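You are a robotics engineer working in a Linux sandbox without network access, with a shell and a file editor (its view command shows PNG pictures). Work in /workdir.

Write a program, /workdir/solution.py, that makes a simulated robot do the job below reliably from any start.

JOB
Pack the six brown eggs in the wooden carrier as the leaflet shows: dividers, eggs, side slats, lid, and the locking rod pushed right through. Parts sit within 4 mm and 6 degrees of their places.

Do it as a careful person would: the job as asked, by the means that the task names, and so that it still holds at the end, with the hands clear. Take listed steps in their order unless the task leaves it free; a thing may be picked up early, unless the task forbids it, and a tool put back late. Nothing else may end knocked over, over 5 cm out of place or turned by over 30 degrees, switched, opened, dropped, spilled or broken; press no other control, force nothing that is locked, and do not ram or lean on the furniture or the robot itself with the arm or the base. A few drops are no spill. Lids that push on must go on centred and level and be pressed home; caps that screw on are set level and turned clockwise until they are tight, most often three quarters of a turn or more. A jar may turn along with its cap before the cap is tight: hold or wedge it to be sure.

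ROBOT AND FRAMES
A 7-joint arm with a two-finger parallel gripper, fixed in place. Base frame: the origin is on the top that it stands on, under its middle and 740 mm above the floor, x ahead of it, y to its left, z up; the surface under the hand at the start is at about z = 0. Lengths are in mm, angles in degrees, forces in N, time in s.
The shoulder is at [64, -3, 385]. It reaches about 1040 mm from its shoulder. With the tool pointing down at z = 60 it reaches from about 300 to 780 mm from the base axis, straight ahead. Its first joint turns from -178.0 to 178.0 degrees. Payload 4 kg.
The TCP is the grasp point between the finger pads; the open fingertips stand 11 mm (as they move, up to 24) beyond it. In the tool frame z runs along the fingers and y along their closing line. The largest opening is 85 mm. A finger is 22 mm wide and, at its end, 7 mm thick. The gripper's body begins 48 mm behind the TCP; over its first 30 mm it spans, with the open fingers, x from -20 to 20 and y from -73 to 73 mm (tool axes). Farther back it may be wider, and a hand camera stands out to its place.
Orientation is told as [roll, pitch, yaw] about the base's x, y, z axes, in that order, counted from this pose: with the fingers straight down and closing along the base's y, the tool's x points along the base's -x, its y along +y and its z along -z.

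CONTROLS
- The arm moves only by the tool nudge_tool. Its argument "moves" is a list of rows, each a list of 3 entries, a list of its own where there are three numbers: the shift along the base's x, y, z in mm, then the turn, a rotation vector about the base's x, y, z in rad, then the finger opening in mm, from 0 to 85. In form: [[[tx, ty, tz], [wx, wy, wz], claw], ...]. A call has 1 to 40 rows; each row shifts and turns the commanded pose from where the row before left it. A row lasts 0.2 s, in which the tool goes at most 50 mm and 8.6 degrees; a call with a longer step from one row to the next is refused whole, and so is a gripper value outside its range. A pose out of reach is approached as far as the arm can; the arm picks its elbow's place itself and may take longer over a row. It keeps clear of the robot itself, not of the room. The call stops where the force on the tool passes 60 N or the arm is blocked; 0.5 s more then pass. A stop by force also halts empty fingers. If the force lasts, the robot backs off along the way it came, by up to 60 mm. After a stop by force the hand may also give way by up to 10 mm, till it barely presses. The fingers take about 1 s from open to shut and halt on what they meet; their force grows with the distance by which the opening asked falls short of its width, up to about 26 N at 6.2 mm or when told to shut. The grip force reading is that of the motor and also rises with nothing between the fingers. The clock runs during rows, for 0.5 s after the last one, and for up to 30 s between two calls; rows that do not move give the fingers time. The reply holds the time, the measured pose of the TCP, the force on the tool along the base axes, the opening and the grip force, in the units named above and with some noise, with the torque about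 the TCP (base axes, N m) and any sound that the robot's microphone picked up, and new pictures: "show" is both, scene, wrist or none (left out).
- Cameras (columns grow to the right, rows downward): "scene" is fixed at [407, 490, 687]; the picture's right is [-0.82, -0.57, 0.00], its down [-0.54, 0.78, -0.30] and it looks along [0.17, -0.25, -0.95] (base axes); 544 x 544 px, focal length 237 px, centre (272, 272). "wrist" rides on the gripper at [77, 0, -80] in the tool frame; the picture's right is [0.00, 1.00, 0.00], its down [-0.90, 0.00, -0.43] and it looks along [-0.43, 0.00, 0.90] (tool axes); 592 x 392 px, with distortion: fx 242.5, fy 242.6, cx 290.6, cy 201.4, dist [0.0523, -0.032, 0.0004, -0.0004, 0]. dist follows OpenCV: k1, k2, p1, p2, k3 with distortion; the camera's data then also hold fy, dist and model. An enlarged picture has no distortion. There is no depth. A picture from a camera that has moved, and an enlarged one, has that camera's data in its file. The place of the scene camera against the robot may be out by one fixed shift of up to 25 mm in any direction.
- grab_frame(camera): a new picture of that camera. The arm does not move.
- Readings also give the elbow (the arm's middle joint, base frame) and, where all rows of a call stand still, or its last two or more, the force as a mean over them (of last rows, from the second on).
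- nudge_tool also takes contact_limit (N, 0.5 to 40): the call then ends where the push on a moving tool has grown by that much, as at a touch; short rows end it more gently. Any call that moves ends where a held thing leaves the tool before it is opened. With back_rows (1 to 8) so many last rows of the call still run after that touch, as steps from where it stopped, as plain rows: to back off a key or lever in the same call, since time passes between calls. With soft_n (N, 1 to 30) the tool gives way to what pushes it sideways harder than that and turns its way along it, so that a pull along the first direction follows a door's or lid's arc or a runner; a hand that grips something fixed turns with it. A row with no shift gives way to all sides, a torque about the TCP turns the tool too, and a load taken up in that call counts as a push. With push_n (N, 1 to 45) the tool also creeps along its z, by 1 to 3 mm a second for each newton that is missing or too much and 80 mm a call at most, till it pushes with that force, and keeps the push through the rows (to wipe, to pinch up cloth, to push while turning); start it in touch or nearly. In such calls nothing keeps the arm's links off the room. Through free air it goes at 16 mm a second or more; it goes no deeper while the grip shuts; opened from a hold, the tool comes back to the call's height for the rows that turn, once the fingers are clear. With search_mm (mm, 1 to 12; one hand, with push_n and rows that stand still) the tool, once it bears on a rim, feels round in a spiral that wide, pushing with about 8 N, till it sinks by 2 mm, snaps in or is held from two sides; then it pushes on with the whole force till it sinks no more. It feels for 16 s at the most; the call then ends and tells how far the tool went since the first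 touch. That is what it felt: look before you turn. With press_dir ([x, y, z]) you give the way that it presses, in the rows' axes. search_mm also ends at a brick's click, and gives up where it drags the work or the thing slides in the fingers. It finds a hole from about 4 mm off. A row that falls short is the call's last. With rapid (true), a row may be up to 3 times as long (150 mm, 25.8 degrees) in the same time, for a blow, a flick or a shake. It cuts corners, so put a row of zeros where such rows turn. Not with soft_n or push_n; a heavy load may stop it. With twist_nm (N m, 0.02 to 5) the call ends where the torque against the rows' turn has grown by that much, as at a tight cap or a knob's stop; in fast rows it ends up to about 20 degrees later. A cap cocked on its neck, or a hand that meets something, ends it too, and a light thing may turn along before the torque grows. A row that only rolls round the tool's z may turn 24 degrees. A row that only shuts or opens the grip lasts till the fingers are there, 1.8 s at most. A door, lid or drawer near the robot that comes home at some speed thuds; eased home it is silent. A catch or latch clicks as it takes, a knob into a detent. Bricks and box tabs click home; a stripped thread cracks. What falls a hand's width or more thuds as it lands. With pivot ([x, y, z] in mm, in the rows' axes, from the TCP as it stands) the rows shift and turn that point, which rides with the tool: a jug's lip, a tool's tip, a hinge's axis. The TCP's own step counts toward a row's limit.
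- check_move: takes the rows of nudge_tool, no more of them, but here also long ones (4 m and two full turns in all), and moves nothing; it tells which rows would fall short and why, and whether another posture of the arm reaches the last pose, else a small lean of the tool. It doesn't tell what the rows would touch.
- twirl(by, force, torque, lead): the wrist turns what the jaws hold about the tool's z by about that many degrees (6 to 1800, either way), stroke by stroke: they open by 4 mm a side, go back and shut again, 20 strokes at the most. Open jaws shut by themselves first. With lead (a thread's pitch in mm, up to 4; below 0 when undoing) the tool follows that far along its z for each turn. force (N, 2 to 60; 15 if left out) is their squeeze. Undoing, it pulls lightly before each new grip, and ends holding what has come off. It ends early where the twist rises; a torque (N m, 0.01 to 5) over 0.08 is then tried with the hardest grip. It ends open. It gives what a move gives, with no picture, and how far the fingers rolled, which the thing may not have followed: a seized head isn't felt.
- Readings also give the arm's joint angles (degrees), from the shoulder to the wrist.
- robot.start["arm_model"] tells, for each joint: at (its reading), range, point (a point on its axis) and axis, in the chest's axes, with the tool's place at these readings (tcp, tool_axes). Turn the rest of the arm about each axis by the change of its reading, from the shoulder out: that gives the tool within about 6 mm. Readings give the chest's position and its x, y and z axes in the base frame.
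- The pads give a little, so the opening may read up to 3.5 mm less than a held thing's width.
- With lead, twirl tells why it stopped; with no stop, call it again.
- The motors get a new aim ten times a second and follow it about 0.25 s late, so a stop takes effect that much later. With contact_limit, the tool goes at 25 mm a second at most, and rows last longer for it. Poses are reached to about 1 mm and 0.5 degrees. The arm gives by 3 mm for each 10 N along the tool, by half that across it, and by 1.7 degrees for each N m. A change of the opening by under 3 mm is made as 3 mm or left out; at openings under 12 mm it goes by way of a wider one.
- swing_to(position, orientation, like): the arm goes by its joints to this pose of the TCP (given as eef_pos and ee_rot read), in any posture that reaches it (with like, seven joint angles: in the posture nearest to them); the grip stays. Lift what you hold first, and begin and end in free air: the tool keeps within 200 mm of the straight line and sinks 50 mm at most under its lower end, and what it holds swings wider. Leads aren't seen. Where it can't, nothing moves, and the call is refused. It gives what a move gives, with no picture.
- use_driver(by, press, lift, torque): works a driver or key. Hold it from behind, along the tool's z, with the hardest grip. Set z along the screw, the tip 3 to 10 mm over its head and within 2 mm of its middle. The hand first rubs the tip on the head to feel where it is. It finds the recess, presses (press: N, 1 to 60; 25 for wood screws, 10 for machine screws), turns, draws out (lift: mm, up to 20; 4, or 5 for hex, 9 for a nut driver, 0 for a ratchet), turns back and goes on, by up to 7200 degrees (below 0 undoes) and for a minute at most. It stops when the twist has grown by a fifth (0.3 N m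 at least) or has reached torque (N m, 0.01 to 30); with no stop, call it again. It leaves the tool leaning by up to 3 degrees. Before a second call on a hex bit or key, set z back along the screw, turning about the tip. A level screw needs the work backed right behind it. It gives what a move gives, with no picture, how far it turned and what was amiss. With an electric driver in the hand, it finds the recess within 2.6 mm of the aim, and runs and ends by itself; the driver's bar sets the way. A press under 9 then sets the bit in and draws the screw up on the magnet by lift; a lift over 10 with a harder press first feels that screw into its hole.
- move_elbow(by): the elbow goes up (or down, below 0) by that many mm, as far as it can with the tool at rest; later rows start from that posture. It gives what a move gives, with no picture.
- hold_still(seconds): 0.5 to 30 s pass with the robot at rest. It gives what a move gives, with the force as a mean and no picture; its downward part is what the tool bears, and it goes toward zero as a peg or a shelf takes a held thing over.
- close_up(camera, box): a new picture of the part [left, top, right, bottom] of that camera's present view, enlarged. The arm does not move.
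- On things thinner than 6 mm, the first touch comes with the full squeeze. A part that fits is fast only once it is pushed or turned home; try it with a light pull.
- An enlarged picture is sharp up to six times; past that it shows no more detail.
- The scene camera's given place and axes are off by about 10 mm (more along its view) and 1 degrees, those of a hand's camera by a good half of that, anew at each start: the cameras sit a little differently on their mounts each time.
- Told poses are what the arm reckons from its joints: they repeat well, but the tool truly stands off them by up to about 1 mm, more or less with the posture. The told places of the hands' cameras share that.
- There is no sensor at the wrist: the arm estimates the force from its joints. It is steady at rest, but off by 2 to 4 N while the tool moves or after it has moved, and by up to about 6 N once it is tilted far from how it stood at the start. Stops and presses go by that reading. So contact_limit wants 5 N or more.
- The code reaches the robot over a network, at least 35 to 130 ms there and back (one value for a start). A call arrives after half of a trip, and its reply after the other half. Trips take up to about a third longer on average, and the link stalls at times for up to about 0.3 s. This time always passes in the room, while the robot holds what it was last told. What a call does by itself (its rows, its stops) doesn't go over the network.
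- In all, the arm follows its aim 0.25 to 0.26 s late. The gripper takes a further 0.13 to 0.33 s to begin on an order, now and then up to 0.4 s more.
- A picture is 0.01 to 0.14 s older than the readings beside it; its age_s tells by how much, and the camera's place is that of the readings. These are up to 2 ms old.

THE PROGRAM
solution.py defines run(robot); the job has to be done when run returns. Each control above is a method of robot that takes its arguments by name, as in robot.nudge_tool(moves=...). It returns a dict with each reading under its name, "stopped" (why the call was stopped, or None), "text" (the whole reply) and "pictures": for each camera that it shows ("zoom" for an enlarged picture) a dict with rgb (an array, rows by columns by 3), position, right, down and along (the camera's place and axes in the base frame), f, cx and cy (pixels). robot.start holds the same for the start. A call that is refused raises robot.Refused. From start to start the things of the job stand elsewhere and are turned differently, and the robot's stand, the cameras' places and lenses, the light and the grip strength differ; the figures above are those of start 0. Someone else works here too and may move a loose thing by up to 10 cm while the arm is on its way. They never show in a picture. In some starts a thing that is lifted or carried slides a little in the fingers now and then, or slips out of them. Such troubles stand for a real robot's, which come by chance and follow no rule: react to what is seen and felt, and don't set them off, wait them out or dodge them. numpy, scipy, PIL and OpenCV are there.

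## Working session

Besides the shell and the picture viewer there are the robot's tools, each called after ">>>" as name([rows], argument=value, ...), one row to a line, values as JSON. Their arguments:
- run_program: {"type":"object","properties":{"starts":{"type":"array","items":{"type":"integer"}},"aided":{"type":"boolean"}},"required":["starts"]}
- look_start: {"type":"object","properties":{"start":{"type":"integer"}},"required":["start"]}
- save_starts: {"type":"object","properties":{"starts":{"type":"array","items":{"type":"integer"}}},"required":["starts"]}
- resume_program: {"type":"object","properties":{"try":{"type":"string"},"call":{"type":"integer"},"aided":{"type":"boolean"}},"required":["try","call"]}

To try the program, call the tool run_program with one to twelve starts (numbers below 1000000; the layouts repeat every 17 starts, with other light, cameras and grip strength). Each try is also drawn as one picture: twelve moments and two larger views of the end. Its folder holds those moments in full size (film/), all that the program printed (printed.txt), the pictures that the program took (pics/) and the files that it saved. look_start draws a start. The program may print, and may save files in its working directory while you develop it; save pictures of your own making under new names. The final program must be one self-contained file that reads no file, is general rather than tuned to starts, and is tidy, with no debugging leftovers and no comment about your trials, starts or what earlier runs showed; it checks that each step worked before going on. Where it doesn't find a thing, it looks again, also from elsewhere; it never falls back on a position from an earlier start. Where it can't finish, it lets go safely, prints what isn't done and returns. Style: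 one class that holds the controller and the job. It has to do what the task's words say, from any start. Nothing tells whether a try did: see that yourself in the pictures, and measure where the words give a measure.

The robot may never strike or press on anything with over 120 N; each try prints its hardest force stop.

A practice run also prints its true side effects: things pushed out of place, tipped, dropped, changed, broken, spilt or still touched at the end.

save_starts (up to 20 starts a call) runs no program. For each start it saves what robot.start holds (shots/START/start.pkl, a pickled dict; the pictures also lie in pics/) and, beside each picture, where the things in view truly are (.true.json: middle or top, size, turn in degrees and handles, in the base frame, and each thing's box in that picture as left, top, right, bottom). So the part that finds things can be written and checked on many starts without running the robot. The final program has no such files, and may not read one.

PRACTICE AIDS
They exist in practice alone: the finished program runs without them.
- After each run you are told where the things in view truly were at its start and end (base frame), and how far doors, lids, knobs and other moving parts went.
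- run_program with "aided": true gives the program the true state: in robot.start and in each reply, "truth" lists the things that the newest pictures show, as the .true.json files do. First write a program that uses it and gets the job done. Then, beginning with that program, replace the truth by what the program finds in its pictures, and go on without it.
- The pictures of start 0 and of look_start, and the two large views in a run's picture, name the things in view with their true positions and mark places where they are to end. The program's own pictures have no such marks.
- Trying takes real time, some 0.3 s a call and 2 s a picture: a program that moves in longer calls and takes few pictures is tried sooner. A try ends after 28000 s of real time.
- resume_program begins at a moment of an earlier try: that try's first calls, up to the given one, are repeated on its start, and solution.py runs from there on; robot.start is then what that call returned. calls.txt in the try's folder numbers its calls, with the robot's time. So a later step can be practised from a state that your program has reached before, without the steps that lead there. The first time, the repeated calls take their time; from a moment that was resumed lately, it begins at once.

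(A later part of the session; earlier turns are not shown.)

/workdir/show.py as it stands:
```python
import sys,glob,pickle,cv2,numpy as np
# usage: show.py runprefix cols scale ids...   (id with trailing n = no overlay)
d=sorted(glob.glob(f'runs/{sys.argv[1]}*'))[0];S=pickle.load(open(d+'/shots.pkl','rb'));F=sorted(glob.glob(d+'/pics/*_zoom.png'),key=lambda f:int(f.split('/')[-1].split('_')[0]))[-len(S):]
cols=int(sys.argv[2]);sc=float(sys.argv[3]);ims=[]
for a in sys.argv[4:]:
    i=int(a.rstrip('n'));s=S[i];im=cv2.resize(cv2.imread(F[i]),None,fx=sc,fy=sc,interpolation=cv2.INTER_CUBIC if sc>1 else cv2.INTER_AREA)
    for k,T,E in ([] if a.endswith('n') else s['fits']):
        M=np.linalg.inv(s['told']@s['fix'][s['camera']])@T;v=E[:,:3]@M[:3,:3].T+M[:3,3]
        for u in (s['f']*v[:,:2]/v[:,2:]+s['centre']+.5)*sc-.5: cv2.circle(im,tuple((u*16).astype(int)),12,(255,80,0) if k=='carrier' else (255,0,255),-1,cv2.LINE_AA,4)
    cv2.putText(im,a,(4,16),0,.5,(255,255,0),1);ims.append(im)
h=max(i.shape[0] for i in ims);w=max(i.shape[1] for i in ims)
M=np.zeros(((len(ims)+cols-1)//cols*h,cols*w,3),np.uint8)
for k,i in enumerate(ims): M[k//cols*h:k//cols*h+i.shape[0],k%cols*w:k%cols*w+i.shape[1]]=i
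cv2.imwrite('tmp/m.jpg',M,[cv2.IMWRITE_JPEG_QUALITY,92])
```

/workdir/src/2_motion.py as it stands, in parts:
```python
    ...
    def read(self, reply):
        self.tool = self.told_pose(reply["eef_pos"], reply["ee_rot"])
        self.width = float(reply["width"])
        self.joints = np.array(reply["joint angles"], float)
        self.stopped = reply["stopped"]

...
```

>>> run_program(starts=[40,41,42,43], aided=true)

```text
start 40: the program ran to its end; ended at 1792 s after 1116 calls; force stops 0; side effects: none; picture: runs/018_start40/film.png
truly, at the start (base frame, mm): egg carrier middle [486.0, 70.0, 64.0], turned 47.0 degrees; long divider middle [350.0, -117.0, 24.0], turned 25.0 degrees; short divider middle [384.0, -190.0, 24.0], turned 25.0 degrees; side slat middle [333.0, -81.0, 26.0], turned 25.0 degrees; short divider middle [367.0, -153.0, 24.0], turned 25.0 degrees; side slat middle [316.0, -45.0, 26.0], turned 25.0 degrees; brown egg middle [673.0, 204.0, 37.0], turned 47.0 degrees; brown egg middle [724.0, 259.0, 37.0], turned 47.0 degrees; brown egg middle [776.0, 313.0, 37.0], turned 47.0 degrees; brown egg middle [728.0, 153.0, 37.0], turned 47.0 degrees; brown egg middle [779.0, 207.0, 37.0], turned 47.0 degrees; brown egg middle [830.0, 262.0, 37.0], turned 47.0 degrees; carrier lid middle [563.0, 315.0, 15.0], turned 50.0 degrees; locking rod middle [237.0, 13.0, 28.0], turned -30.0 degrees; carrier leaflet middle [291.0, 348.0, 133.0], turned 44.0 degrees; egg board middle [751.0, 233.0, 7.0], turned 47.0 degrees
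truly, at the end (base frame, mm): egg carrier middle [486.0, 69.0, 64.0], turned 47.0 degrees; long divider middle [350.0, -117.0, 24.0], turned 25.0 degrees; short divider middle [384.0, -190.0, 24.0], turned 25.0 degrees; side slat middle [333.0, -81.0, 26.0], turned 25.0 degrees; short divider middle [367.0, -153.0, 24.0], turned 25.0 degrees; side slat middle [316.0, -45.0, 26.0], turned 25.0 degrees; brown egg middle [548.0, 92.0, 35.0], turned 104.0 degrees; brown egg middle [424.0, 48.0, 34.0], turned -159.0 degrees; brown egg middle [506.0, 50.0, 35.0], turned 70.0 degrees; brown egg middle [468.0, 7.0, 34.0], turned 79.0 degrees; brown egg middle [465.0, 90.0, 35.0], turned -90.0 degrees; brown egg middle [506.0, 132.0, 34.0], turned 112.0 degrees; carrier lid middle [563.0, 315.0, 15.0], turned 50.0 degrees; locking rod middle [237.0, 13.0, 28.0], turned -30.0 degrees; carrier leaflet middle [291.0, 348.0, 133.0], turned 44.0 degrees; egg board middle [751.0, 233.0, 7.0], turned 47.0 degrees

start 41: the program ran to its end; ended at 345 s after 153 calls; force stops 0; side effects: none; picture: runs/018_start41/film.png
truly, at the start (base frame, mm): egg carrier middle [493.0, 37.0, 64.0], turned 73.0 degrees; long divider middle [341.0, -186.0, 24.0], turned 50.0 degrees; short divider middle [402.0, -237.0, 24.0], turned 50.0 degrees; side slat middle [310.0, -160.0, 26.0], turned 50.0 degrees; short divider middle [372.0, -211.0, 24.0], turned 50.0 degrees; side slat middle [279.0, -134.0, 26.0], turned 50.0 degrees; brown egg middle [655.0, 153.0, 37.0], turned 50.0 degrees; brown egg middle [703.0, 210.0, 37.0], turned 50.0 degrees; brown egg middle [751.0, 268.0, 37.0], turned 50.0 degrees; brown egg middle [713.0, 105.0, 37.0], turned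 50.0 degrees; brown egg middle [761.0, 163.0, 37.0], turned 50.0 degrees; brown egg middle [808.0, 221.0, 37.0], turned 50.0 degrees; carrier lid middle [622.0, 341.0, 15.0], turned 43.0 degrees; locking rod middle [165.0, -91.0, 28.0], turned -44.0 degrees; egg board middle [731.0, 186.0, 7.0], turned 50.0 degrees; carrier leaflet middle [297.0, 287.0, 133.0], turned 45.0 degrees
truly, at the end (base frame, mm): egg carrier middle [438.0, 109.0, 64.0], turned 72.0 degrees; long divider middle [341.0, -186.0, 24.0], turned 50.0 degrees; short divider middle [402.0, -237.0, 24.0], turned 50.0 degrees; side slat middle [310.0, -160.0, 26.0], turned 50.0 degrees; short divider middle [372.0, -211.0, 24.0], turned 50.0 degrees; side slat middle [279.0, -134.0, 26.0], turned 50.0 degrees; brown egg middle [655.0, 153.0, 37.0], turned 50.0 degrees; brown egg middle [703.0, 210.0, 37.0], turned 50.0 degrees; brown egg middle [751.0, 268.0, 37.0], turned 50.0 degrees; brown egg middle [713.0, 105.0, 37.0], turned 50.0 degrees; brown egg middle [761.0, 163.0, 37.0], turned 50.0 degrees; brown egg middle [808.0, 221.0, 37.0], turned 50.0 degrees; carrier lid middle [622.0, 341.0, 15.0], turned 43.0 degrees; locking rod middle [165.0, -91.0, 28.0], turned -44.0 degrees; carrier leaflet middle [297.0, 287.0, 133.0], turned 45.0 degrees; slotted board middle [341.0, -186.0, 9.0], turned 50.0 degrees

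start 42: the program ran to its end; ended at 2985 s after 1763 calls; force stops 0; side effects: carrier egg6 broken; picture: runs/018_start42/film.png
truly, at the start (base frame, mm): egg carrier middle [470.0, 81.0, 64.0], turned 24.0 degrees; long divider middle [319.0, -140.0, 24.0], turned 29.0 degrees; short divider middle [358.0, -210.0, 24.0], turned 29.0 degrees; side slat middle [299.0, -106.0, 26.0], turned 29.0 degrees; short divider middle [338.0, -175.0, 24.0], turned 29.0 degrees; side slat middle [279.0, -71.0, 26.0], turned 29.0 degrees; brown egg middle [642.0, 147.0, 37.0], turned 49.0 degrees; brown egg middle [691.0, 203.0, 37.0], turned 49.0 degrees; brown egg middle [741.0, 259.0, 37.0], turned 49.0 degrees; brown egg middle [698.0, 97.0, 37.0], turned 49.0 degrees; brown egg middle [748.0, 153.0, 37.0], turned 49.0 degrees; brown egg middle [797.0, 210.0, 37.0], turned 49.0 degrees; carrier lid middle [626.0, 390.0, 15.0], turned 21.0 degrees; locking rod middle [227.0, 25.0, 28.0], turned -43.0 degrees; carrier leaflet middle [238.0, 292.0, 133.0], turned 49.0 degrees
truly, at the end (base frame, mm): egg carrier middle [465.0, 79.0, 64.0], turned 22.0 degrees; long divider middle [319.0, -140.0, 24.0], turned 29.0 degrees; short divider middle [358.0, -210.0, 24.0], turned 29.0 degrees; side slat middle [299.0, -106.0, 26.0], turned 29.0 degrees; short divider middle [338.0, -175.0, 24.0], turned 29.0 degrees; side slat middle [279.0, -71.0, 26.0], turned 29.0 degrees; brown egg middle [454.0, 106.0, 34.0], turned 0.0 degrees; brown egg middle [529.0, 74.0, 35.0], turned -71.0 degrees; brown egg middle [476.0, 52.0, 35.0], turned 49.0 degrees; brown egg middle [423.0, 30.0, 35.0], turned 66.0 degrees; brown egg middle [400.0, 84.0, 35.0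], turned 59.0 degrees; brown egg middle [507.0, 128.0, 34.0], turned 91.0 degrees; carrier lid middle [626.0, 391.0, 15.0], turned 21.0 degrees; locking rod middle [227.0, 25.0, 28.0], turned -43.0 degrees; egg board middle [719.0, 178.0, 7.0], turned 49.0 degrees; carrier leaflet middle [238.0, 292.0, 133.0], turned 49.0 degrees

start 43: the program ran to its end; ended at 2272 s after 1368 calls; force stops 0; side effects: none; picture: runs/018_start43/film.png
truly, at the start (base frame, mm): egg carrier middle [450.0, 64.0, 64.0], turned 34.0 degrees; long divider middle [363.0, -175.0, 24.0], turned 48.0 degrees; short divider middle [423.0, -228.0, 24.0], turned 48.0 degrees; side slat middle [334.0, -148.0, 26.0], turned 48.0 degrees; short divider middle [393.0, -201.0, 24.0], turned 48.0 degrees; side slat middle [304.0, -121.0, 26.0], turned 48.0 degrees; brown egg middle [658.0, 158.0, 37.0], turned 51.0 degrees; brown egg middle [705.0, 217.0, 37.0], turned 51.0 degrees; brown egg middle [752.0, 275.0, 37.0], turned 51.0 degrees; brown egg middle [716.0, 111.0, 37.0], turned 51.0 degrees; brown egg middle [763.0, 170.0, 37.0], turned 51.0 degrees; brown egg middle [810.0, 228.0, 37.0], turned 51.0 degrees; carrier lid middle [655.0, 364.0, 15.0], turned 39.0 degrees; locking rod middle [226.0, -110.0, 28.0], turned -41.0 degrees; carrier leaflet middle [338.0, 353.0, 133.0], turned 38.0 degrees; egg board middle [734.0, 193.0, 7.0], turned 51.0 degrees
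truly, at the end (base frame, mm): egg carrier middle [450.0, 64.0, 64.0], turned 34.0 degrees; long divider middle [363.0, -175.0, 24.0], turned 48.0 degrees; short divider middle [423.0, -228.0, 24.0], turned 48.0 degrees; side slat middle [334.0, -148.0, 26.0], turned 48.0 degrees; short divider middle [393.0, -201.0, 24.0], turned 48.0 degrees; side slat middle [304.0, -121.0, 26.0], turned 48.0 degrees; brown egg middle [481.0, 121.0, 35.0], turned -150.0 degrees; brown egg middle [514.0, 72.0, 35.0], turned 77.0 degrees; brown egg middle [433.0, 89.0, 35.0], turned 56.0 degrees; brown egg middle [418.0, 7.0, 35.0], turned 76.0 degrees; brown egg middle [385.0, 56.0, 35.0], turned 72.0 degrees; brown egg middle [465.0, 40.0, 35.0], turned 69.0 degrees; carrier lid middle [655.0, 364.0, 15.0], turned 39.0 degrees; locking rod middle [226.0, -110.0, 28.0], turned -41.0 degrees; carrier leaflet middle [338.0, 353.0, 133.0], turned 38.0 degrees; egg board middle [734.0, 193.0, 7.0], turned 51.0 degrees
```

```bash
cd /workdir; cat > ev.sh <<'E'
#!/bin/bash
# events without truth
grep -v '^ *$' runs/$1/printed.txt | grep -E 'left the tool|^[A-Z]|carried at' | grep -v -E '^CAL (True|scene)|^FIND.* 0$' | sed -E 's/ r\[.* w/ w/; s/ q\[[^]]*\]//; s/; the commanded.*//; s/RESULT (\w+) .* call /ok \1 /; s/Trouble with the /T:/; s/  */ /g; s/\[ /[/g; s/ carried at ([0-9]+).*/@\1/; s/ call / /' | cut -c1-110 | tr '\n' '|' | cut -c1-${2:-1500}; echo
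E
chmod +x ev.sh; for s in 40 41 42 43; do ./ev.sh 018_start$s 2500; echo; done
```

```text
SURVEY 0|DROP egg 0.92 [571.7 14.3 63.3] 83|T:egg: dropped.|FIND egg 9|@135|@135|ok egg 178|DROP egg 0.92 [572.5 14.2 63. ] 200|T:egg: dropped.|FIND egg 8|STAND_EGG 243|@135|@135|ok egg 348|DROP egg 0.91 [578.7 12.9 63.3] 366|T:egg: dropped.|FIND egg 7|@134|@135|ok egg 453|DROP egg 0.59 [665.4 99.3 63. ] 469|T:egg: dropped.|FIND egg 6|STAND_EGG 509|@134|@135|ok egg 602|STAND_EGG 611|STAND_EGG 648|@135|@134|ok egg 737|STAND_EGG 745|REFUSED swing_to {'position': [656.8, 207.7, 195.0], 'orientation': [3.1, 68.1, 170.5], 'like': [40.6113692873|STAND_EGG 791|DROP egg 0.66 [644.3 76.2 62.6] 854|T:egg: dropped.|FIND egg 4|STAND_EGG 896|STAND_EGG 931|STAND_EGG 969|@135|@134|ok egg 1115|The carrier is packed and locked.|


SURVEY 0|CAL False [25.6 27.44 22.15 13.93 -9.75 -0.41] [460.42 81.85 -1.64 58.1 -0.03 0.02]|FIND carrier 1|SURVEY 0|CAL False [0. 0. 0. 0. 0. 0.] [433.84 102.92 0. 72.52 0. 0. ]|FIND carrier 1|CAL False [0. 0. 0. 0. 0. 0.] [433.66 102.98 0. 72.55 0. 0. ]|FIND carrier 1|CAL False [0. 0. 0. 0. 0. 0.] [433.58 103.01 0. 72.61 0. 0. ]|Stopped: the cameras could not be calibrated on the carrier. Not done: long divider, short divider, short divi|


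SURVEY 0|DROP egg 0.58 [564.6 49.2 128.4] 100|T:egg: dropped.|FIND egg 9|@135|@134|ok egg 214|DROP egg 0.58 [535.2 186.5 128.8] 235|T:egg: dropped.|FIND egg 8|@134|@134|ok egg 357|@135|@134|ok egg 396|DROP egg 0.39 [681.9 118.5 79.2] 415|T:egg: dropped.|FIND egg 6|STAND_EGG 486|@135|@135|T:egg: it lies too deep in the fingers.|FIND egg 6|@135|@134|ok egg 774|STAND_EGG 782|T:egg: the fingers missed it.|FIND egg 5|STAND_EGG 846|STAND_EGG 878|T:egg: it is no longer where it was.|FIND egg 5|STAND_EGG 934|STAND_EGG 972|@135|@134|T:egg: it lies too deep in the fingers.|FIND egg 5|STAND_EGG 1090|@135|@135|T:egg: it lies too deep in the fingers.|FIND egg 5|@134|@135|T:egg: it lies too far askew in the fingers.|FIND egg 5|@134|@134|ok egg 1292|STAND_EGG 1300|T:egg: it has rolled away.|FIND egg 4|STAND_EGG 1375|DROP egg 0.58 [596.1 62. 62.8] 1429|T:egg: dropped.|FIND egg 4|STAND_EGG 1471|REFUSED swing_to {'position': [734.9, 309.5, 195.0], 'orientation': [-16.5, 44.0, 172.0], 'like': [28.69399578|REFUSED swing_to {'position': [738.0, 305.5, 195.0], 'orientation': [-17.4, 47.8, 169.5], 'like': [29.70012136|REFUSED swing_to {'position': [738.8, 285.7, 195.0], 'orientation': [-20.1, 59.4, 161.9], 'like': [32.71849810|REFUSED swing_to {'position': [725.7, 258.3, 195.0], 'orientation': [-22.7, 71.0, 154.4], 'like': [35.73687485|STAND_EGG 1523|T:egg: it is no longer where it was.|FIND egg 4|STAND_EGG 1559|T:egg: it is no longer where it was.|FIND egg 4|STAND_EGG 1598|T:egg: it is no longer where it was.|FIND egg 4|T:egg: the fingers missed it.|FIND egg 4|STAND_EGG 1672|STAND_EGG 1704|T:egg: it is no longer where it was.|FIND egg 4|@135|@134|ok egg 1762|The carrier is packed and locked.|


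SURVEY 0|DROP egg 0.97 [511. -19.7 63.3] 89|T:egg: dropped.|FIND egg 9|@135|@135|ok egg 211|DROP egg 0.6 [586.4 71.8 63.4] 231|T:egg: dropped.|FIND egg 8|@134|@135|ok egg 299|DROP egg 0.62 [525.9 197.1 63.2] 316|T:egg: dropped.|FIND egg 7|@135|@134|ok egg 411|STAND_EGG 424|STAND_EGG 465|STAND_EGG 504|DROP egg 0.53 [603.3 37.6 63. ] 552|T:egg: dropped.|FIND egg 6|STAND_EGG 616|STAND_EGG 661|@135|@135|ok egg 777|STAND_EGG 785|REFUSED swing_to {'position': [757.6, 173.2, 195.0], 'orientation': [-10.6, 53.2, 159.4], 'like': [24.56627890|REFUSED swing_to {'position': [746.2, 171.8, 195.0], 'orientation': [-12.7, 65.9, 155.3], 'like': [28.89822693|STAND_EGG 832|DROP egg 0.53 [673.3 110.9 74.6] 887|T:egg: dropped.|FIND egg 5|STAND_EGG 927|REFUSED swing_to {'position': [710.9, 248.4, 195.0], 'orientation': [-5.1, 57.6, 171.6], 'like': [33.644565258|REFUSED swing_to {'position': [687.8, 219.7, 195.0], 'orientation': [-5.8, 68.6, 164.7], 'like': [37.707743972|STAND_EGG 974|@134|@135|ok egg 1081|STAND_EGG 1089|STAND_EGG 1124|T:egg: it is no longer where it was.|FIND egg 4|STAND_EGG 1171|STAND_EGG 1207|DROP egg 0.36 [658.7 75. 63.4] 1255|T:egg: dropped.|FIND egg 4|STAND_EGG 1296|@135|@135|ok egg 1367|The carrier is packed and locked.|
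```

```bash
cd /workdir && ls runs/018_start42 runs/017_start2; grep -il broken runs/017*/*.txt runs/016*/*.txt; cat > tl.sh <<'E'
#!/bin/bash
# tl.sh RUN from to : truth + events with call numbers
awk -v a=$2 -v b=$3 '/^ #/{n=substr($1,2)+0} n>=a && n<=b && (/TRUTH|^[A-Z]|noted|sound|stopped/){print n, $0}' runs/$1/printed.txt | sed -E 's/  */ /g; s/TRUTH brown egg/T/; s/ r\[.* w/ w/; s/ q\[[^]]*\]//; s/; the commanded.*//; s/\[ /[/g; s/(\.[0-9]*)//g; s/, /,/g; s/noted egg/n/' | cut -c1-${4:-70} | tr '\n' '|'; echo
E
chmod +x tl.sh; ./tl.sh 018_start40 469 800
```

```text
runs/017_start2:
calls.txt
film
film.png
pics
printed.txt
solution.py

runs/018_start42:
calls.txt
cands.pkl
film
film.png
pics
printed.txt
shots.pkl
solution.py
start.pkl
469 DROP egg 0 [665 99 63 ] call 469|472 Trouble with the egg: dropped|477 T [719,72,19] 79 101|489 noted board [750 232 0 46 0 -0]|489 FIND egg 6|500 n [718 71 19 171 80 156]|500 n [584 -27 19 -74 -80 176]|500 n [596 57 20 -100 72 -118]|508 STAND_EGG call 509|508 FIND board 0|524 T [584,-28,89] -16 101|543 T [727,153,37] -127 10|563 T [563,-2,105] -92 3|570 T [465,89,75] -91 1|574 T [463,89,42] -91 1|582 T [465,90,35] -90 4|600 T [465,90,35] -90 2|600 RESULT egg [0 0 -0 -0 1 0] call 602|600 FIND egg 0|610 STAND_EGG call 611|610 FIND board 0|627 T [596,59,89] -89 97|643 T [728,147,34] -153 60|647 STAND_EGG call 648|647 FIND board 0|665 T [728,147,104] -153 60|681 T [672,204,37] 77 3|699 T [602,40,107] 105 1|706 T [547,92,75] 106 2|710 T [545,92,42] 106 1|719 T [548,92,35] 105 3|727 T [546,91,40] 105 9|735 T [548,93,35] 104 1|735 RESULT egg [1 -1 -0 0 1 -0] call 737|735 FIND egg 0|744 STAND_EGG call 745|744 FIND board 0|759 T [719,72,88] 77 101|769 REFUSED swing_to {'position': [656,207,195],'orientation': [3,68,1|786 T [677,203,35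] 144 43|790 STAND_EGG call 791|790 FIND board 0|
```

```bash
cd /workdir && ./tl.sh 018_start42 90 1300 60 | sed 's/[0-9]* FIND [a-z]* [0-9]|//g; s/Trouble with the egg//g' | cut -c1-4500; grep -n "crack\|thud\|sound" runs/018_start42/printed.txt | cut -c1-200 | head
```

```text
99 #99 nudge t192 p[564,48,125] was asked|100 DROP egg 0 [564 49 128] call 100|103 : dropped|110 T [551,-112,19] 122 97|121 noted rack [318 -140 0 29 0 0]|121 noted slat [299 -106 10 29 0 -2]|121 noted slat [279 -70 10 29 -0 -1 ]|121 noted long [318 -140 9 29 0 -0]|121 noted short [337 -175 9 29 0 -0]|121 noted short [357 -210 10 29 0 -0]|131 noted rod [226 24 28 47 0 -0 ]|141 noted lid [626 389 2 21 0 0]|152 noted board [719 177 0 48 0 -0]|152 n [741 258 36 48 0 0]|152 n [797 208 35 48 1 1]|152 n [691 202 36 48 1 0]|152 n [747 152 36 48 0 0]|152 n [698 96 36 48 0 0]|163 n [550 -111 19 130 -60 -103]|176 T [512,-15,106] 64 0|183 T [429,31,76] 64 1|187 T [428,31,42] 64 1|195 T [429,30,35] 67 6|212 T [429,30,35] 67 3|212 RESULT egg [0 -0 -0 0 -0 2] call 214|234 #234 nudge t451 p[535,187,126] was asked|235 DROP egg 0 [535 186 128] call 235|238 : dropped|245 T [618,267,19] -30 101|257 noted board [719 176 0 48 0 -0]|257 n [741 258 36 48 0 0 ]|257 n [797 208 36 48 0 0]|257 n [748 152 36 48 1 0]|268 n [618 266 19 -149 -69 -123]|319 n [551 -112 19 -74 -60 105 ]|340 T [405,83,75] 60 1|344 T [405,83,43] 60 1|355 T [405,83,35] 61 1|355 RESULT egg [-0 -0 -0 0 1 0] call 357|372 T [427,177,106] 52 1|379 T [480,53,75] 52 1|383 T [481,53,42] 52 1|394 T [481,53,35] 52 1|394 RESULT egg [0 0 -0 -0 -0 -0] call 396|414 #414 nudge t742 p[683,119,76] was asked|415 DROP egg 0 [681 118 79] call 415|418 : dropped|425 T [616,271,19] -37 101|425 T [633,230,20] 123 94|437 noted board [719 177 0 48 0 -0]|447 n [633 229 19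 -76 77 -106 ]|447 n [616 271 20 108 -75 -20]|476 n [550 -112 18 -74 -68 104]|485 STAND_EGG call 486|506 T [551,-112,89] 122 97|526 T [697,97,37] -13 4|545 T [513,-16,106] 2 4|552 T [458,106,74] 2 6|552 : it lies too deep in the fingers|568 T [696,97,36] -13 9|580 noted board [719 177 0 48 0 -0]|580 n [696 95 35 48 -5 -4]|610 n [633 229 20 123 37 95]|610 n [616 272 20 94 -72 -5]|635 T [457,105,41] 2 9|644 T [458,106,34] 3 4|652 T [458,106,41] 3 4|662 T [458,106,35] 2 6|697 T [457,105,35] 1 8|705 T [458,106,42] 1 2|772 RESULT egg [-0 -0 -1 -0 0 -0] call 774|781 STAND_EGG call 782|807 : the fingers missed it|815 T [634,231,20] 139 116|827 noted board [719 177 0 48 0 -0]|837 n [634 230 20 -155 62 176]|837 n [616 273 23 0 -5 49]|845 STAND_EGG call 846|860 T [616,273,19] -38 101|860 T [635,231,88] 139 111|873 T [698,98,31] 62 104|877 STAND_EGG call 878|884 : it is no longer where it was|904 noted board [719 176 0 48 0 -0]|915 n [697 98 28 60 -76 82]|925 n [616 273 19 -108 -78 -171 ]|933 STAND_EGG call 934|949 T [616,273,89] -37 101|967 T [641,145,36] 84 16|971 STAND_EGG call 972|986 T [641,145,106] 84 16|999 T [641,146,37] -4 6|1017 T [565,8,107] 6 2|1024 T [535,76,75] 6 1|1024 : it lies too deep in the fingers|1031 #1031 nudge t1711 p[640,140,69] was asked|1038 T [642,143,36] -3 21|1050 noted board [719 176 0 48 0 -0]|1050 n [641 142 36 45 -14 13]|1081 n [695 99 28 -66 84 145]|1089 STAND_EGG call 1090|1103 T [641,143,107] -3 21|1117 T [639,146,37] -81 8|1142 T [534,77,75] -70 4|1142 : it lies too deep in the fingers|1168 noted board [719 176 0 48 0 -0]|1168 n [639 144 36 48 -1 -4]|1190 n [698 97 29 145 69 179]|1203 T [564,8,105] -69 5|1209 : it lies too far askew in the fing|1233 noted board [719 176 0 48 0 -0]|1233 n [639 144 36 48 0 -3]|1255 n [698 96 30 137 71 172]|1280 T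 [534,76,41] -69 5|1290 T [534,77,35] -69 3|1290 RESULT egg [0 -0 0 -0 0 -0] call 1292|1299 STAND_EGG call 1300|
```

```bash
cd /workdir && ./tl.sh 018_start42 1429 1770 60 | sed 's/[0-9]* FIND [a-z]* [0-9]|//g; s/Trouble with the egg//g; s/[0-9]* noted board[^|]*|//g' | cut -c1-2500; cat > fl2.sh <<'E'
#!/bin/bash
# fl2.sh RUN from to [pattern]
awk -v a=$2 -v b=$3 '/^ #/{n=substr($1,2)+0} n>=a && n<=b' runs/$1/printed.txt | grep -E "${4:-.}" | grep -v '^ *$' | sed -E 's/  */ /g; s/ M\[[^]]*\]//; s/ q\[[^]]*\]//; s/ ev 0.00//; s/ t[0-9.]+ / /; s/; the commanded.*//; s/\[ /[/g; s/, /,/g; s/(\.[0-9])[0-9]+/\1/g' | cut -c1-${5:-150}
E
chmod +x fl2.sh; ./fl2.sh 018_start42 778 886 'fit egg|Troub|#(80[2-7]|86[89]) '
```

```text
1429 DROP egg 0 [596 62 62] call 1429|1432 : dropped|1439 TRUTH egg carrier [465,79,64] 22 0|1439 T [454,106,34] 0 3|1439 T [529,74,35] -71 3|1439 T [476,52,35] 49 2|1439 T [423,30,35] 66 3|1439 T [400,84,35] 59 2|1439 T [627,76,18] 86 102|1462 n [626 75 16 -90 66 -119]|1470 STAND_EGG call 1471|1488 T [627,76,88] 85 103|1496 REFUSED swing_to {'position': [734,309,195],'orientatio|1498 REFUSED swing_to {'position': [738,305,195],'orientatio|1500 REFUSED swing_to {'position': [738,285,195],'orientatio|1502 REFUSED swing_to {'position': [725,258,195],'orientatio|1518 T [743,257,35] 162 23|1522 STAND_EGG call 1523|1529 : it is no longer where it was|1550 n [742 256 36 48 -2 9]|1558 STAND_EGG call 1559|1566 : it is no longer where it was|1589 n [742 255 36 46 -11 13]|1597 STAND_EGG call 1598|1605 : it is no longer where it was|1626 n [742 257 38 48 3 0]|1642 : the fingers missed it|1651 T [741,258,35] 164 18|1663 n [740 256 36 48 -13 3]|1671 STAND_EGG call 1672|1686 T [741,258,105] 164 18|1699 T [698,97,35] 76 9|1703 STAND_EGG call 1704|1709 : it is no longer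 where it was|1727 n [697 96 35 48 3 -0]|1741 T [558,3,105] 90 10|1748 T [508,127,74] 90 15|1752 T [507,126,41] 90 16|1760 T [507,128,34] 91 13|1760 RESULT egg [0 -0 -0 -0 -1 -0] call 1762|1760 The carrier is packed and locked|
 fit egg [210,211] study_egg sup 0.8 d[0.5 -0.2 0.1 0. 0.1 -0.3] -> [633.5 229.8 19.5 123.7 37. 95.2] 
 fit egg [210,211] study_egg sup 0.8 d[-0.0 0.0 -0.0 0. 0.5 0.3 ] -> [633.5 229.8 19.6 124.3 36.9 95.9] 
 fit egg [210,211] study_egg sup 0.4 d[1.7 -1.4 -0.3 -0.0 2.0 -2. ] -> [635.0 227.7 19.9 -53.9 -36.7 80.9] 
 fit egg [210,211] study_egg sup 0.4 d[-0. 0.1 0.0 -0. 0.0 -0.6] -> [635.0 227.8 20.0 -53.8 -36.7 80.2] 
 fit egg [212] approach sup 0.9 ev 0.9 d[-0.4 -0.0 -0.5 -0. 0.0 0. ] -> [633.3 229.2 19.9 124.4 36.9 95.9] 
 fit egg [213] approach sup 0.9 ev 0.9 d[0.0 -0.1 0.3 -0. 0.3 0. ] -> [633.7 229.3 19.7 124.8 36.9 96.2] 
 #802 nudge p[633.8,232.9,37.6] r[-0.2,-9.8,-89.4] F[-2.1,3.0,6.8] w50.4 g9.2 
 #803 nudge p[633.9,233.4,37.2] r[-0.2,-9.8,-89.4] F[-2.2,3.6,6.4] w50.4 g9.9 
 #804 nudge p[633.3,232.2,37.0] r[-0.2,-9.8,-89.4] F[-1.9,2.6,6.5] w50.4 g9.2 
 #805 nudge p[633.6,233.2,36.4] r[-0.4,-9.8,-89.4] F[-2.2,2.7,6.1] w50.4 g9.7 
 #806 nudge p[633.8,232.3,36.4] r[-0.2,-9.7,-89.8] F[-1.5,3.1,4.8] w49.2 g33.6 
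 #807 nudge p[633.9,232.6,35.8] r[-0.2,-10.0,-89.9] F[-1.2,2.0,-1.4] w50.4 g0.0 
Trouble with the egg: the fingers missed it.
 fit egg [222,223] study_egg sup 0.9 d[0.8 0.3 0.3 -0.0 0.6 -1.1] -> [634.4 230.3 19.4 -155.2 61.8 175.4] 
 fit egg [222,223] study_egg sup 0.9 d[0.0 0.0 0.0 -0. -0.0 -0.1] -> [634.4 230.3 19.4 -155.2 61.8 175.3] 
 fit egg [222,223] study_egg sup 0.4 d[-1.1 1.8 0.4 0.1 5.9 2.0] -> [633.0 231.2 19.6 25.4 -56.5 4.8 ] 
 fit egg [222,223] study_egg sup 0.4 d[0.7 -0.8 1.4 -0.0 9.3 0.0] -> [632.7 230.0 21.0 26.6 -47.2 3.9] 
 fit egg [224] approach sup 0.9 ev 0.9 d[0.0 -0.0 -0. 0. 0. 0.3] -> [634.4 230.2 19.3 -155.2 61.8 175.7] 
 fit egg [225] approach sup 0.9 ev 0.9 d[0.1 0.0 -0.1 -0. 0. -0.2] -> [634.2 230.1 19.3 -155.2 61.8 175.5] 
 fit egg [226,227] stand_egg sup 0.7 d[1.2 -1.0 1.5 0.2 -7.0 -3.7] -> [635.2 229.0 86.2 -157.7 68.6 169.6] hand [-0.6 -1.1 -20.3 122.5 68.6 169.8]
 #868 nudge p[690.4,103.3,55.3] r[20.9,18.6,-167.7] F[2.0,1.5,0.2] w50.4 g0.1 
 #869 nudge p[676.0,114.4,90.9] r[20.9,18.6,-167.7] F[1.5,2.4,0.1] w50.4 g0.2 
 fit egg [228,229] study_egg sup 0.5 d[2.1 0.7 1.2 0.0 -2.6 -1.9] -> [699.1 96.1 35.3 -14.8 79.8 20.8] 
 fit egg [228,229] study_egg sup 0.5 d[0.2 0.0 -0.0 -0.0 1.0 -0.5] -> [699.2 96.1 35.1 -12.4 80.8 22.5] 
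 fit egg [228,229] study_egg sup 0.3 d[-0.8 0.6 2.3 -0.4 -10.4 4.6] -> [696.0 98.2 36.2 156.5 -72.2 170.2] 
 fit egg [228,229] study_egg sup 0.4 d[-0.4 0.1 0.9 0.1 -11.5 -1.4 ] -> [695.4 98.8 35.5 152.2 -60.8 172.9 ] 
 fit egg [230] approach sup 0.3 ev 0.4 d[0.0 -0.4 -0.0 0. 0. -0.0] -> [698.9 95.8 35.0 -12.4 80.8 22.5] 
Trouble with the egg: it is no longer where it was.
```

```bash
cd /workdir && ./tl.sh 018_start42 1299 1432 60 | sed 's/[0-9]* FIND [a-z]* [0-9]|//g; s/Trouble with the egg//g; s/[0-9]* noted board[^|]*|//g' | cut -c1-2500; ./fl2.sh 018_start42 1295 1432 'fit egg|Troub|#(142[5-9]|143[0-2]) ' 120; ./fl2.sh 018_start42 1465 1472 'fit egg' 120 | head -2
```

```text
1299 STAND_EGG call 1300|1316 T [698,97,101] 62 104|1333 T [694,101,32] -175 71|1337 : it has rolled away|1366 n [693 98 33 10 -57 121]|1374 STAND_EGG call 1375|1389 T [693,100,102] -175 72|1405 T [640,148,36] -179 9|1429 DROP egg 0 [596 62 62] call 1429|1432 : dropped|
 fit egg [334,335] study_egg sup 0.5 d[0.1 1.2 0.6 -0.1 2.5 -5.9] -> [699.3 97.6 30.4 139.1 69.2 167.8 ] 
 fit egg [334,335] study_egg sup 0.5 d[0. 0.0 0.0 0. -0.4 -0.5] -> [699.4 97.6 30.3 138.9 69.6 166.9] 
 fit egg [334,335] study_egg sup 0.3 d[-1.9 -0.6 0.4 -0.0 1.4 -4.8] -> [697.0 97.0 28.9 -41.7 -70.3 2.1] 
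 fit egg [334,335] study_egg sup 0.3 d[-0.2 0.0 -0.3 -0.0 1.4 -1.5] -> [697.2 96.9 28.5 -41.6 -68.9 0.5] 
 fit egg [336] approach sup 0.6 ev 0.6 d[0.0 -0.6 -0.0 -0. -0. 0.1] -> [699.1 97.1 30.2 138.8 69.6 167.1] 
 fit egg [337] approach sup 0.5 ev 0.5 d[0.1 -0.0 -0.0 0. 0. -0.4] -> [699.0 97.1 30.1 138.8 69.6 166.6] 
 fit egg [338,339] stand_egg sup 0.6 d[-0.8 -0.7 -0.7 0.1 4.9 5.0] -> [697.9 96.5 101.0 141.0 64.8 173.7] hand [0.5 0.8 
 fit egg [340,341] study_egg sup 0.1 d[0.4 3.3 -0.2 -0.4 14.4 -4.5] -> [694.8 95.7 36.8 102.9 66.8 0.8] 
 fit egg [340,341] study_egg sup 0.2 d[1.5 0.3 -0.0 -0.2 10.1 -2.8 ] -> [694.4 96.1 35.4 102.7 77.0 -2.1] 
 fit egg [340,341] study_egg sup 0.3 d[-3.3 1.5 0.0 0.0 3.5 1.5] -> [696.2 97.7 34.6 -78.1 -55.9 177.2] 
 fit egg [340,341] study_egg sup 0.3 d[-0.7 0. 0.6 0.0 2.9 1.0] -> [696.2 97.7 33.6 -77.9 -58.9 178.0] 
Trouble with the egg: it has rolled away.
 fit egg [350,351] study_egg sup 0.3 d[-0.2 -0.4 0.4 -0.0 -1.6 0.6] -> [693.8 98.6 32.6 7.6 -56.7 124.7] 
 fit egg [350,351] study_egg sup 0.4 d[0.0 -0.0 0.3 0.0 -1.6 -1.0] -> [694.1 98.4 32.4 5.2 -55.8 125.7] 
 fit egg [350,351] study_egg sup 0.5 d[1.3 -1.3 0.9 0.0 0.0 8.2] -> [693.0 100.0 31.7 -169.6 57.6 66.4] 
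 fit egg [350,351] study_egg sup 0.5 d[0.0 -0.0 0.1 0. 1.1 0.2] -> [693. 100.1 31.6 -167.7 58.1 68.3] 
 fit egg [352] approach sup 0.4 ev 0.5 d[0.0 -0.3 -0.4 -0. 0. 0.2] -> [693.4 99.9 31.4 -167.7 58.1 68.5] 
 fit egg [353] approach sup 0.4 ev 0.5 d[0.0 0.2 0.5 -0. -0. 0.6] -> [692.9 100.2 31.6 -167.7 58.1 69.2] 
 fit egg [354,355] stand_egg sup 0.5 d[-0.8 1.3 -0.3 0.3 -8.9 -3.4 ] -> [693.2 98.7 103.2 178.2 53.7 54.2] hand [1.8 -0.
 fit egg [356,357] study_egg sup 0.5 d[0.7 -1.2 -3.2 0.2 6.3 3.9 ] -> [641.0 147.2 33.7 164.6 6.3 3.9] 
 fit egg [356,357] study_egg sup 0.5 d[-0.0 -0. 0.0 -0.0 -1.3 0.4] -> [641.0 147.2 33.8 164.5 5.0 4.4] 
 fit egg [356,357] study_egg sup 0.4 d[-0.7 -0.4 6.1 0.5 -3.9 -12.9] -> [640.8 146.5 30.8 -16.0 3.8 166.9] 
 fit egg [356,357] study_egg sup 0.5 d[0.1 -0.6 0.5 0.1 4.0 2.1 ] -> [641.0 146.9 30.1 -15.2 -0.0 169.1] 
 fit egg [358] approach sup 0.5 d[-2.1 -0.5 -0.0 -0. 0. -0. ] -> [639.1 146.1 33.8 14.3 -2.1 -6.3] 
 fit egg [359] approach sup 0.6 d[-0.2 0.4 -0.0 0. 0. -0. ] -> [638.8 146.5 33.6 14.3 -2.1 -6.3] 
 #1425 nudge p[638.1,147.4,63.1] r[0.1,0.0,-165.7] F[1.2,1.3,-0.6] w36.0 g35.5 
 #1426 nudge p[638.1,147.5,135.3] r[0.1,0.0,-165.7] F[1.0,0.1,-2.7] w36.0 g35.6 
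 #1427 nudge p[595.9,63.1,135.1] r[-3.5,-1.5,-160.0] F[1.8,1.2,-2.1] w36.0 g35.7 
 #1428 nudge p[596.0,61.9,60.3] r[-3.5,-1.5,-160.0] F[0.4,0.8,-0.8] w36.0 g35.2 
 #1429 nudge p[596.1,62.0,62.8] r[-3.5,-1.5,-160.0] F[1.6,0.0,-2.7] w36.0 g34.7 
 #1430 nudge p[596.2,62.0,62.8] r[-3.5,-1.5,-160.0] F[1.6,0.0,-2.2] w46.4 g0.1 
 #1431 nudge p[596.5,62.7,140.4] r[-3.5,-1.4,-160.0] F[0.0,0.2,-2.0] w46.4 g0.1 
 #1432 nudge p[596.0,62.6,139.8] r[-3.5,-1.4,-160.0] F[0.0,0.5,-2.1] w28.3 g0.2 
Trouble with the egg: dropped.
 fit egg [368,369] study_egg sup 0.7 d[0.1 0.5 0.6 -0.2 3.9 -4.2] -> [626.9 76.1 15.7 -97.7 64.2 -130.6] 
 fit egg [368,369] study_egg sup 0.7 d[0.1 0.0 0.0 -0. 0.5 -0.0] -> [627.0 76.1 15.6 -98.7 63.9 -131.5] 
```

```bash
cd /workdir && ./fl2.sh 018_start42 1518 1763 'fit egg' 120 | awk 'NR%3==0' | head -24;  python3 show.py 018_start42 4 0.7 334n 335n 356n 357n 368n 369 374n 375
```

```text
 fit egg [374,375] study_egg sup 0.5 d[-1.3 -0.2 4.5 1.1 -7.5 -14.3] -> [741.7 257.5 32.8 156.8 -2.0 169.4] 
 fit egg [382,383] study_egg sup 0.5 d[-0.3 -0.0 -2.8 0.3 3.3 14.6] -> [741.9 256.6 33.3 49.7 0.9 24.4 ] 
 fit egg [382,383] study_egg sup 0.5 d[0.2 0.0 0.1 0. 3.1 -0.0] -> [741.3 257.2 33.8 -133.1 13.0 168.8] 
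 fit egg [391,392] study_egg sup 0.4 d[0.4 0.9 0.3 -0.1 7.4 -2.6] -> [741.6 256.7 36.9 48.3 -4.0 10.3 ] 
 fit egg [391,392] study_egg sup 0.5 d[0.0 0.0 0.1 0. 0.4 0.4] -> [741.5 257.2 33.3 -133.5 13.0 168.6] 
 fit egg [400] approach sup 0.4 ev 0.4 d[-1. 0.5 0. -0. 0. 0. ] -> [741.5 257.3 38.1 20.6 3.2 -0.7] 
 fit egg [407,408] study_egg sup 0.5 d[0.6 0.1 -1.1 -0.2 9.1 -2.2] -> [740.5 257.4 35.6 49.5 -5.8 8.3 ] 
 fit egg [409] approach sup 0.4 ev 0.4 d[-0.5 0.0 -0.0 -0. 0. -0. ] -> [740.1 257.0 35.5 49.5 -5.8 8.3 ] 
 fit egg [413,414] study_egg sup 0.5 d[-0.0 -1.6 -1.2 0.8 5.9 12.8] -> [697.2 95.4 37.6 -40.8 5.8 13.0] 
 fit egg [413,414] study_egg sup 0.5 d[-0.0 0.4 0.1 0.0 0.9 8.7] -> [698.0 97.0 32.8 137.7 -8.0 -164.1] 
 fit egg [422] approach sup 0.5 ev 0.4 d[-0.0 -0.0 -0.0 0. 0. -0. ] -> [697.8 97.9 35.7 8.5 2.4 -3.0] 
 fit egg [426,427,428] see_held sup 0.6 d[0.2 0.0 -0.0 0. 0.0 -0.0] -> [508.7 127.0 74.7 22.0 0.3 0.2] hand [0.2 0.0 -29
 fit egg [429,430,431] see_held sup 0.6 d[0.1 -1.2 -0.8 -0.0 -0.7 4.3] -> [508.5 125.6 41.6 22.0 -0.7 4.4] hand [0.3 -1.
```

View /workdir/tmp/m.jpg

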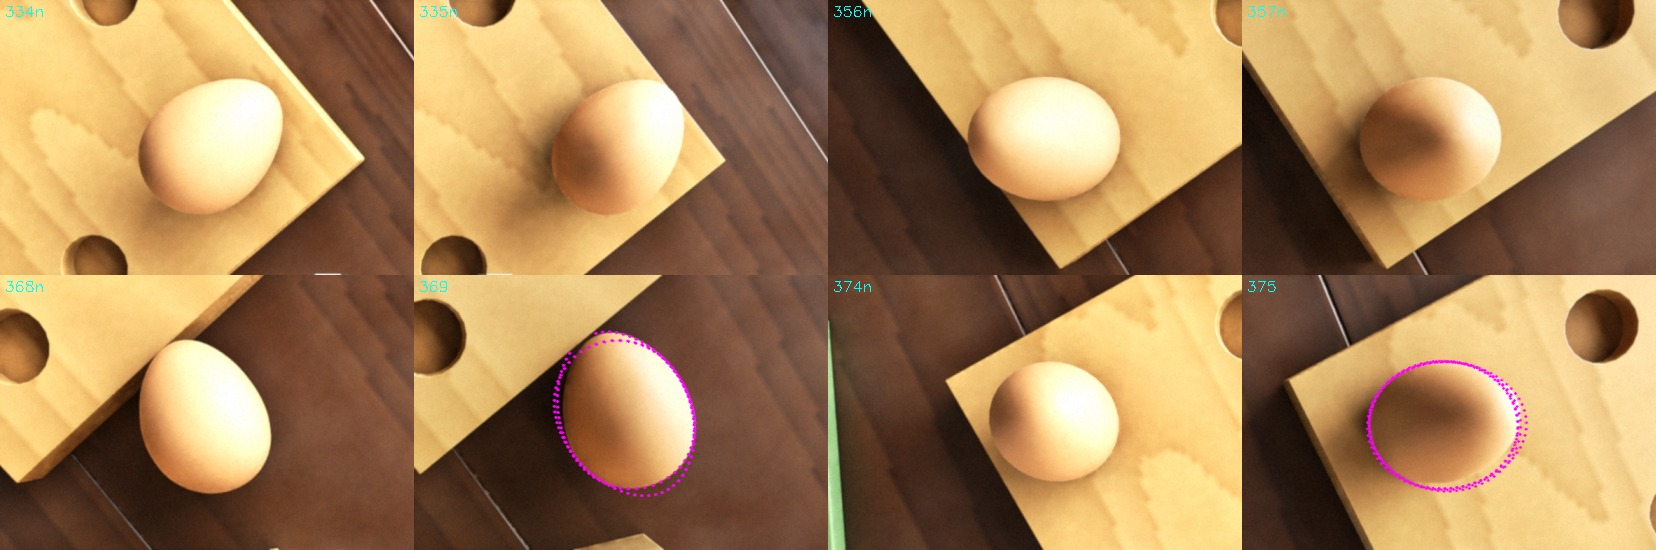

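```bash
cd /workdir && ./fl2.sh 018_start42 796 803 '#' 120; ./fl2.sh 018_start42 851 869 '#' 120; sed -n '806p;857,858p;866,868p' runs/018_start42/calls.txt | cut -c1-300
```

```text
 #796 nudge p[632.9,232.0,38.1] r[-0.3,-10.0,-89.5] F[-1.8,1.2,4.5] w50.4 g9.4 
 #797 nudge p[633.1,233.1,37.7] r[-0.3,-9.9,-89.4] F[-1.8,2.1,5.7] w50.4 g9.7 
 #798 nudge p[633.2,233.1,37.7] r[-0.3,-9.9,-89.5] F[-1.7,1.9,5.7] w50.4 g9.5 
 #799 nudge p[634.0,233.9,37.4] r[-0.3,-9.9,-89.5] F[-2.2,2.2,5.3] w50.4 g9.8 
 #800 nudge p[633.6,233.0,37.6] r[-0.2,-9.8,-89.4] F[-1.9,3.0,5.5] w50.4 g9.4 
 #801 nudge p[633.9,233.0,37.6] r[-0.4,-9.9,-89.4] F[-2.9,2.7,6.0] w50.4 g10.7 
 #802 nudge p[633.8,232.9,37.6] r[-0.2,-9.8,-89.4] F[-2.1,3.0,6.8] w50.4 g9.2 
 #803 nudge p[633.9,233.4,37.2] r[-0.2,-9.8,-89.4] F[-2.2,3.6,6.4] w50.4 g9.9 
 #851 nudge p[634.1,230.1,166.6] r[0.0,0.1,-100.1] F[-0.2,0.6,-1.8] w50.4 g0.0 
 #853 nudge p[633.9,230.0,86.2] r[0.0,0.1,-100.1] F[-0.3,1.4,-2.1] w50.4 g0.1 
 #855 nudge p[634.6,230.3,59.0] r[0.0,0.1,-100.0] F[0.0,0.1,-0.8] w50.4 g0.2 
 #856 nudge p[634.1,230.3,36.7] r[0.0,0.1,-100.0] F[1.0,0.0,-1.4] w50.4 g0.1 
 #857 nudge p[634.2,230.3,37.0] r[0.1,0.1,-100.0] F[1.0,0.0,-1.4] w50.4 g0.0 
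 #858 nudge p[634.4,230.5,36.2] r[0.0,0.1,-100.0] F[1.3,0.8,-0.9] w50.4 g0.3 
 #859 nudge p[634.9,230.3,37.8] r[0.2,0.1,-100.0] F[2.1,1.5,1.4] w44.9 g39.6 
 #860 nudge p[634.2,229.8,106.6] r[0.0,0.1,-100.1] F[0.6,0.6,-3.7] w44.4 g39.6 
 #863 nudge p[633.9,230.1,194.9] r[0.0,0.1,-100.1] F[0.5,1.3,-1.8] w44.4 g40.1 
 #864 swing p[690.0,187.5,195.6] r[13.2,11.8,-142.7] F[0.6,1.8,-1.9] w44.4 g39.8 
 #865 swing p[690.2,103.3,195.4] r[20.9,18.6,-167.8] F[2.0,2.2,-0.4] w44.4 g40.0 
 #866 nudge p[690.6,103.1,89.5] r[20.9,18.6,-167.7] F[1.7,1.8,-0.4] w44.4 g39.7 
 #867 nudge p[690.4,103.3,55.1] r[20.9,18.6,-167.7] F[2.0,1.5,-0.4] w43.6 g40.0 
 #868 nudge p[690.4,103.3,55.3] r[20.9,18.6,-167.7] F[2.0,1.5,0.2] w50.4 g0.1 
 #869 nudge p[676.0,114.4,90.9] r[20.9,18.6,-167.7] F[1.5,2.4,0.1] w50.4 g0.2 
806 1318.6 s nudge_tool
857 1412.4 s nudge_tool
858 1413.6 s nudge_tool
866 1429.1 s nudge_tool
867 1431.3 s nudge_tool
868 1432.9 s nudge_tool
```

```bash
cd /workdir && python3 - <<'E'
import re,glob,collections,numpy as np
for f in sorted(glob.glob('runs/01[5-8]*/printed.txt')):
    D=collections.defaultdict(list)
    for m in re.finditer(r' w([\d.]+) g([\d.]+)',open(f).read()):
        w,g=float(m[1]),float(m[2])
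        if g>12: D[round(w/2)*2].append(g)
    print(f[5:16],{k:round(float(np.median(v))) for k,v in sorted(D.items()) if len(v)>2})
E
grep -n "stand_egg sup" runs/018*/printed.txt | sed -E 's/.*start([0-9]+).*sup ([0-9.]+).*/\1:\2/' | tr '\n' ' '
```

```text
015_start11 {0: 21, 4: 22, 34: 14, 36: 15}
015_start15 {0: 19, 4: 20, 28: 20}
015_start2/ {4: 39}
015_start9/ {0: 27, 4: 30}
016_start17 {4: 36}
016_start18 {4: 35, 12: 25, 16: 32, 34: 33, 36: 36}
016_start20 {4: 37, 28: 40, 32: 18, 34: 25, 36: 31}
016_start22 {4: 30, 16: 30, 36: 25, 38: 24}
016_start25 {4: 33, 12: 27, 16: 27, 36: 34}
016_start33 {4: 22, 12: 20, 16: 21, 34: 24, 36: 24}
017_start11 {}
017_start12 {}
017_start14 {}
017_start2/ {}
017_start4/ {}
017_start9/ {}
018_start40 {32: 14, 34: 20, 36: 24, 40: 24, 42: 21, 48: 25}
018_start41 {}
018_start42 {32: 16, 34: 23, 36: 36, 38: 34, 40: 31, 42: 32, 44: 40}
018_start43 {34: 20, 36: 20, 38: 17, 40: 20, 42: 17, 44: 21}
```

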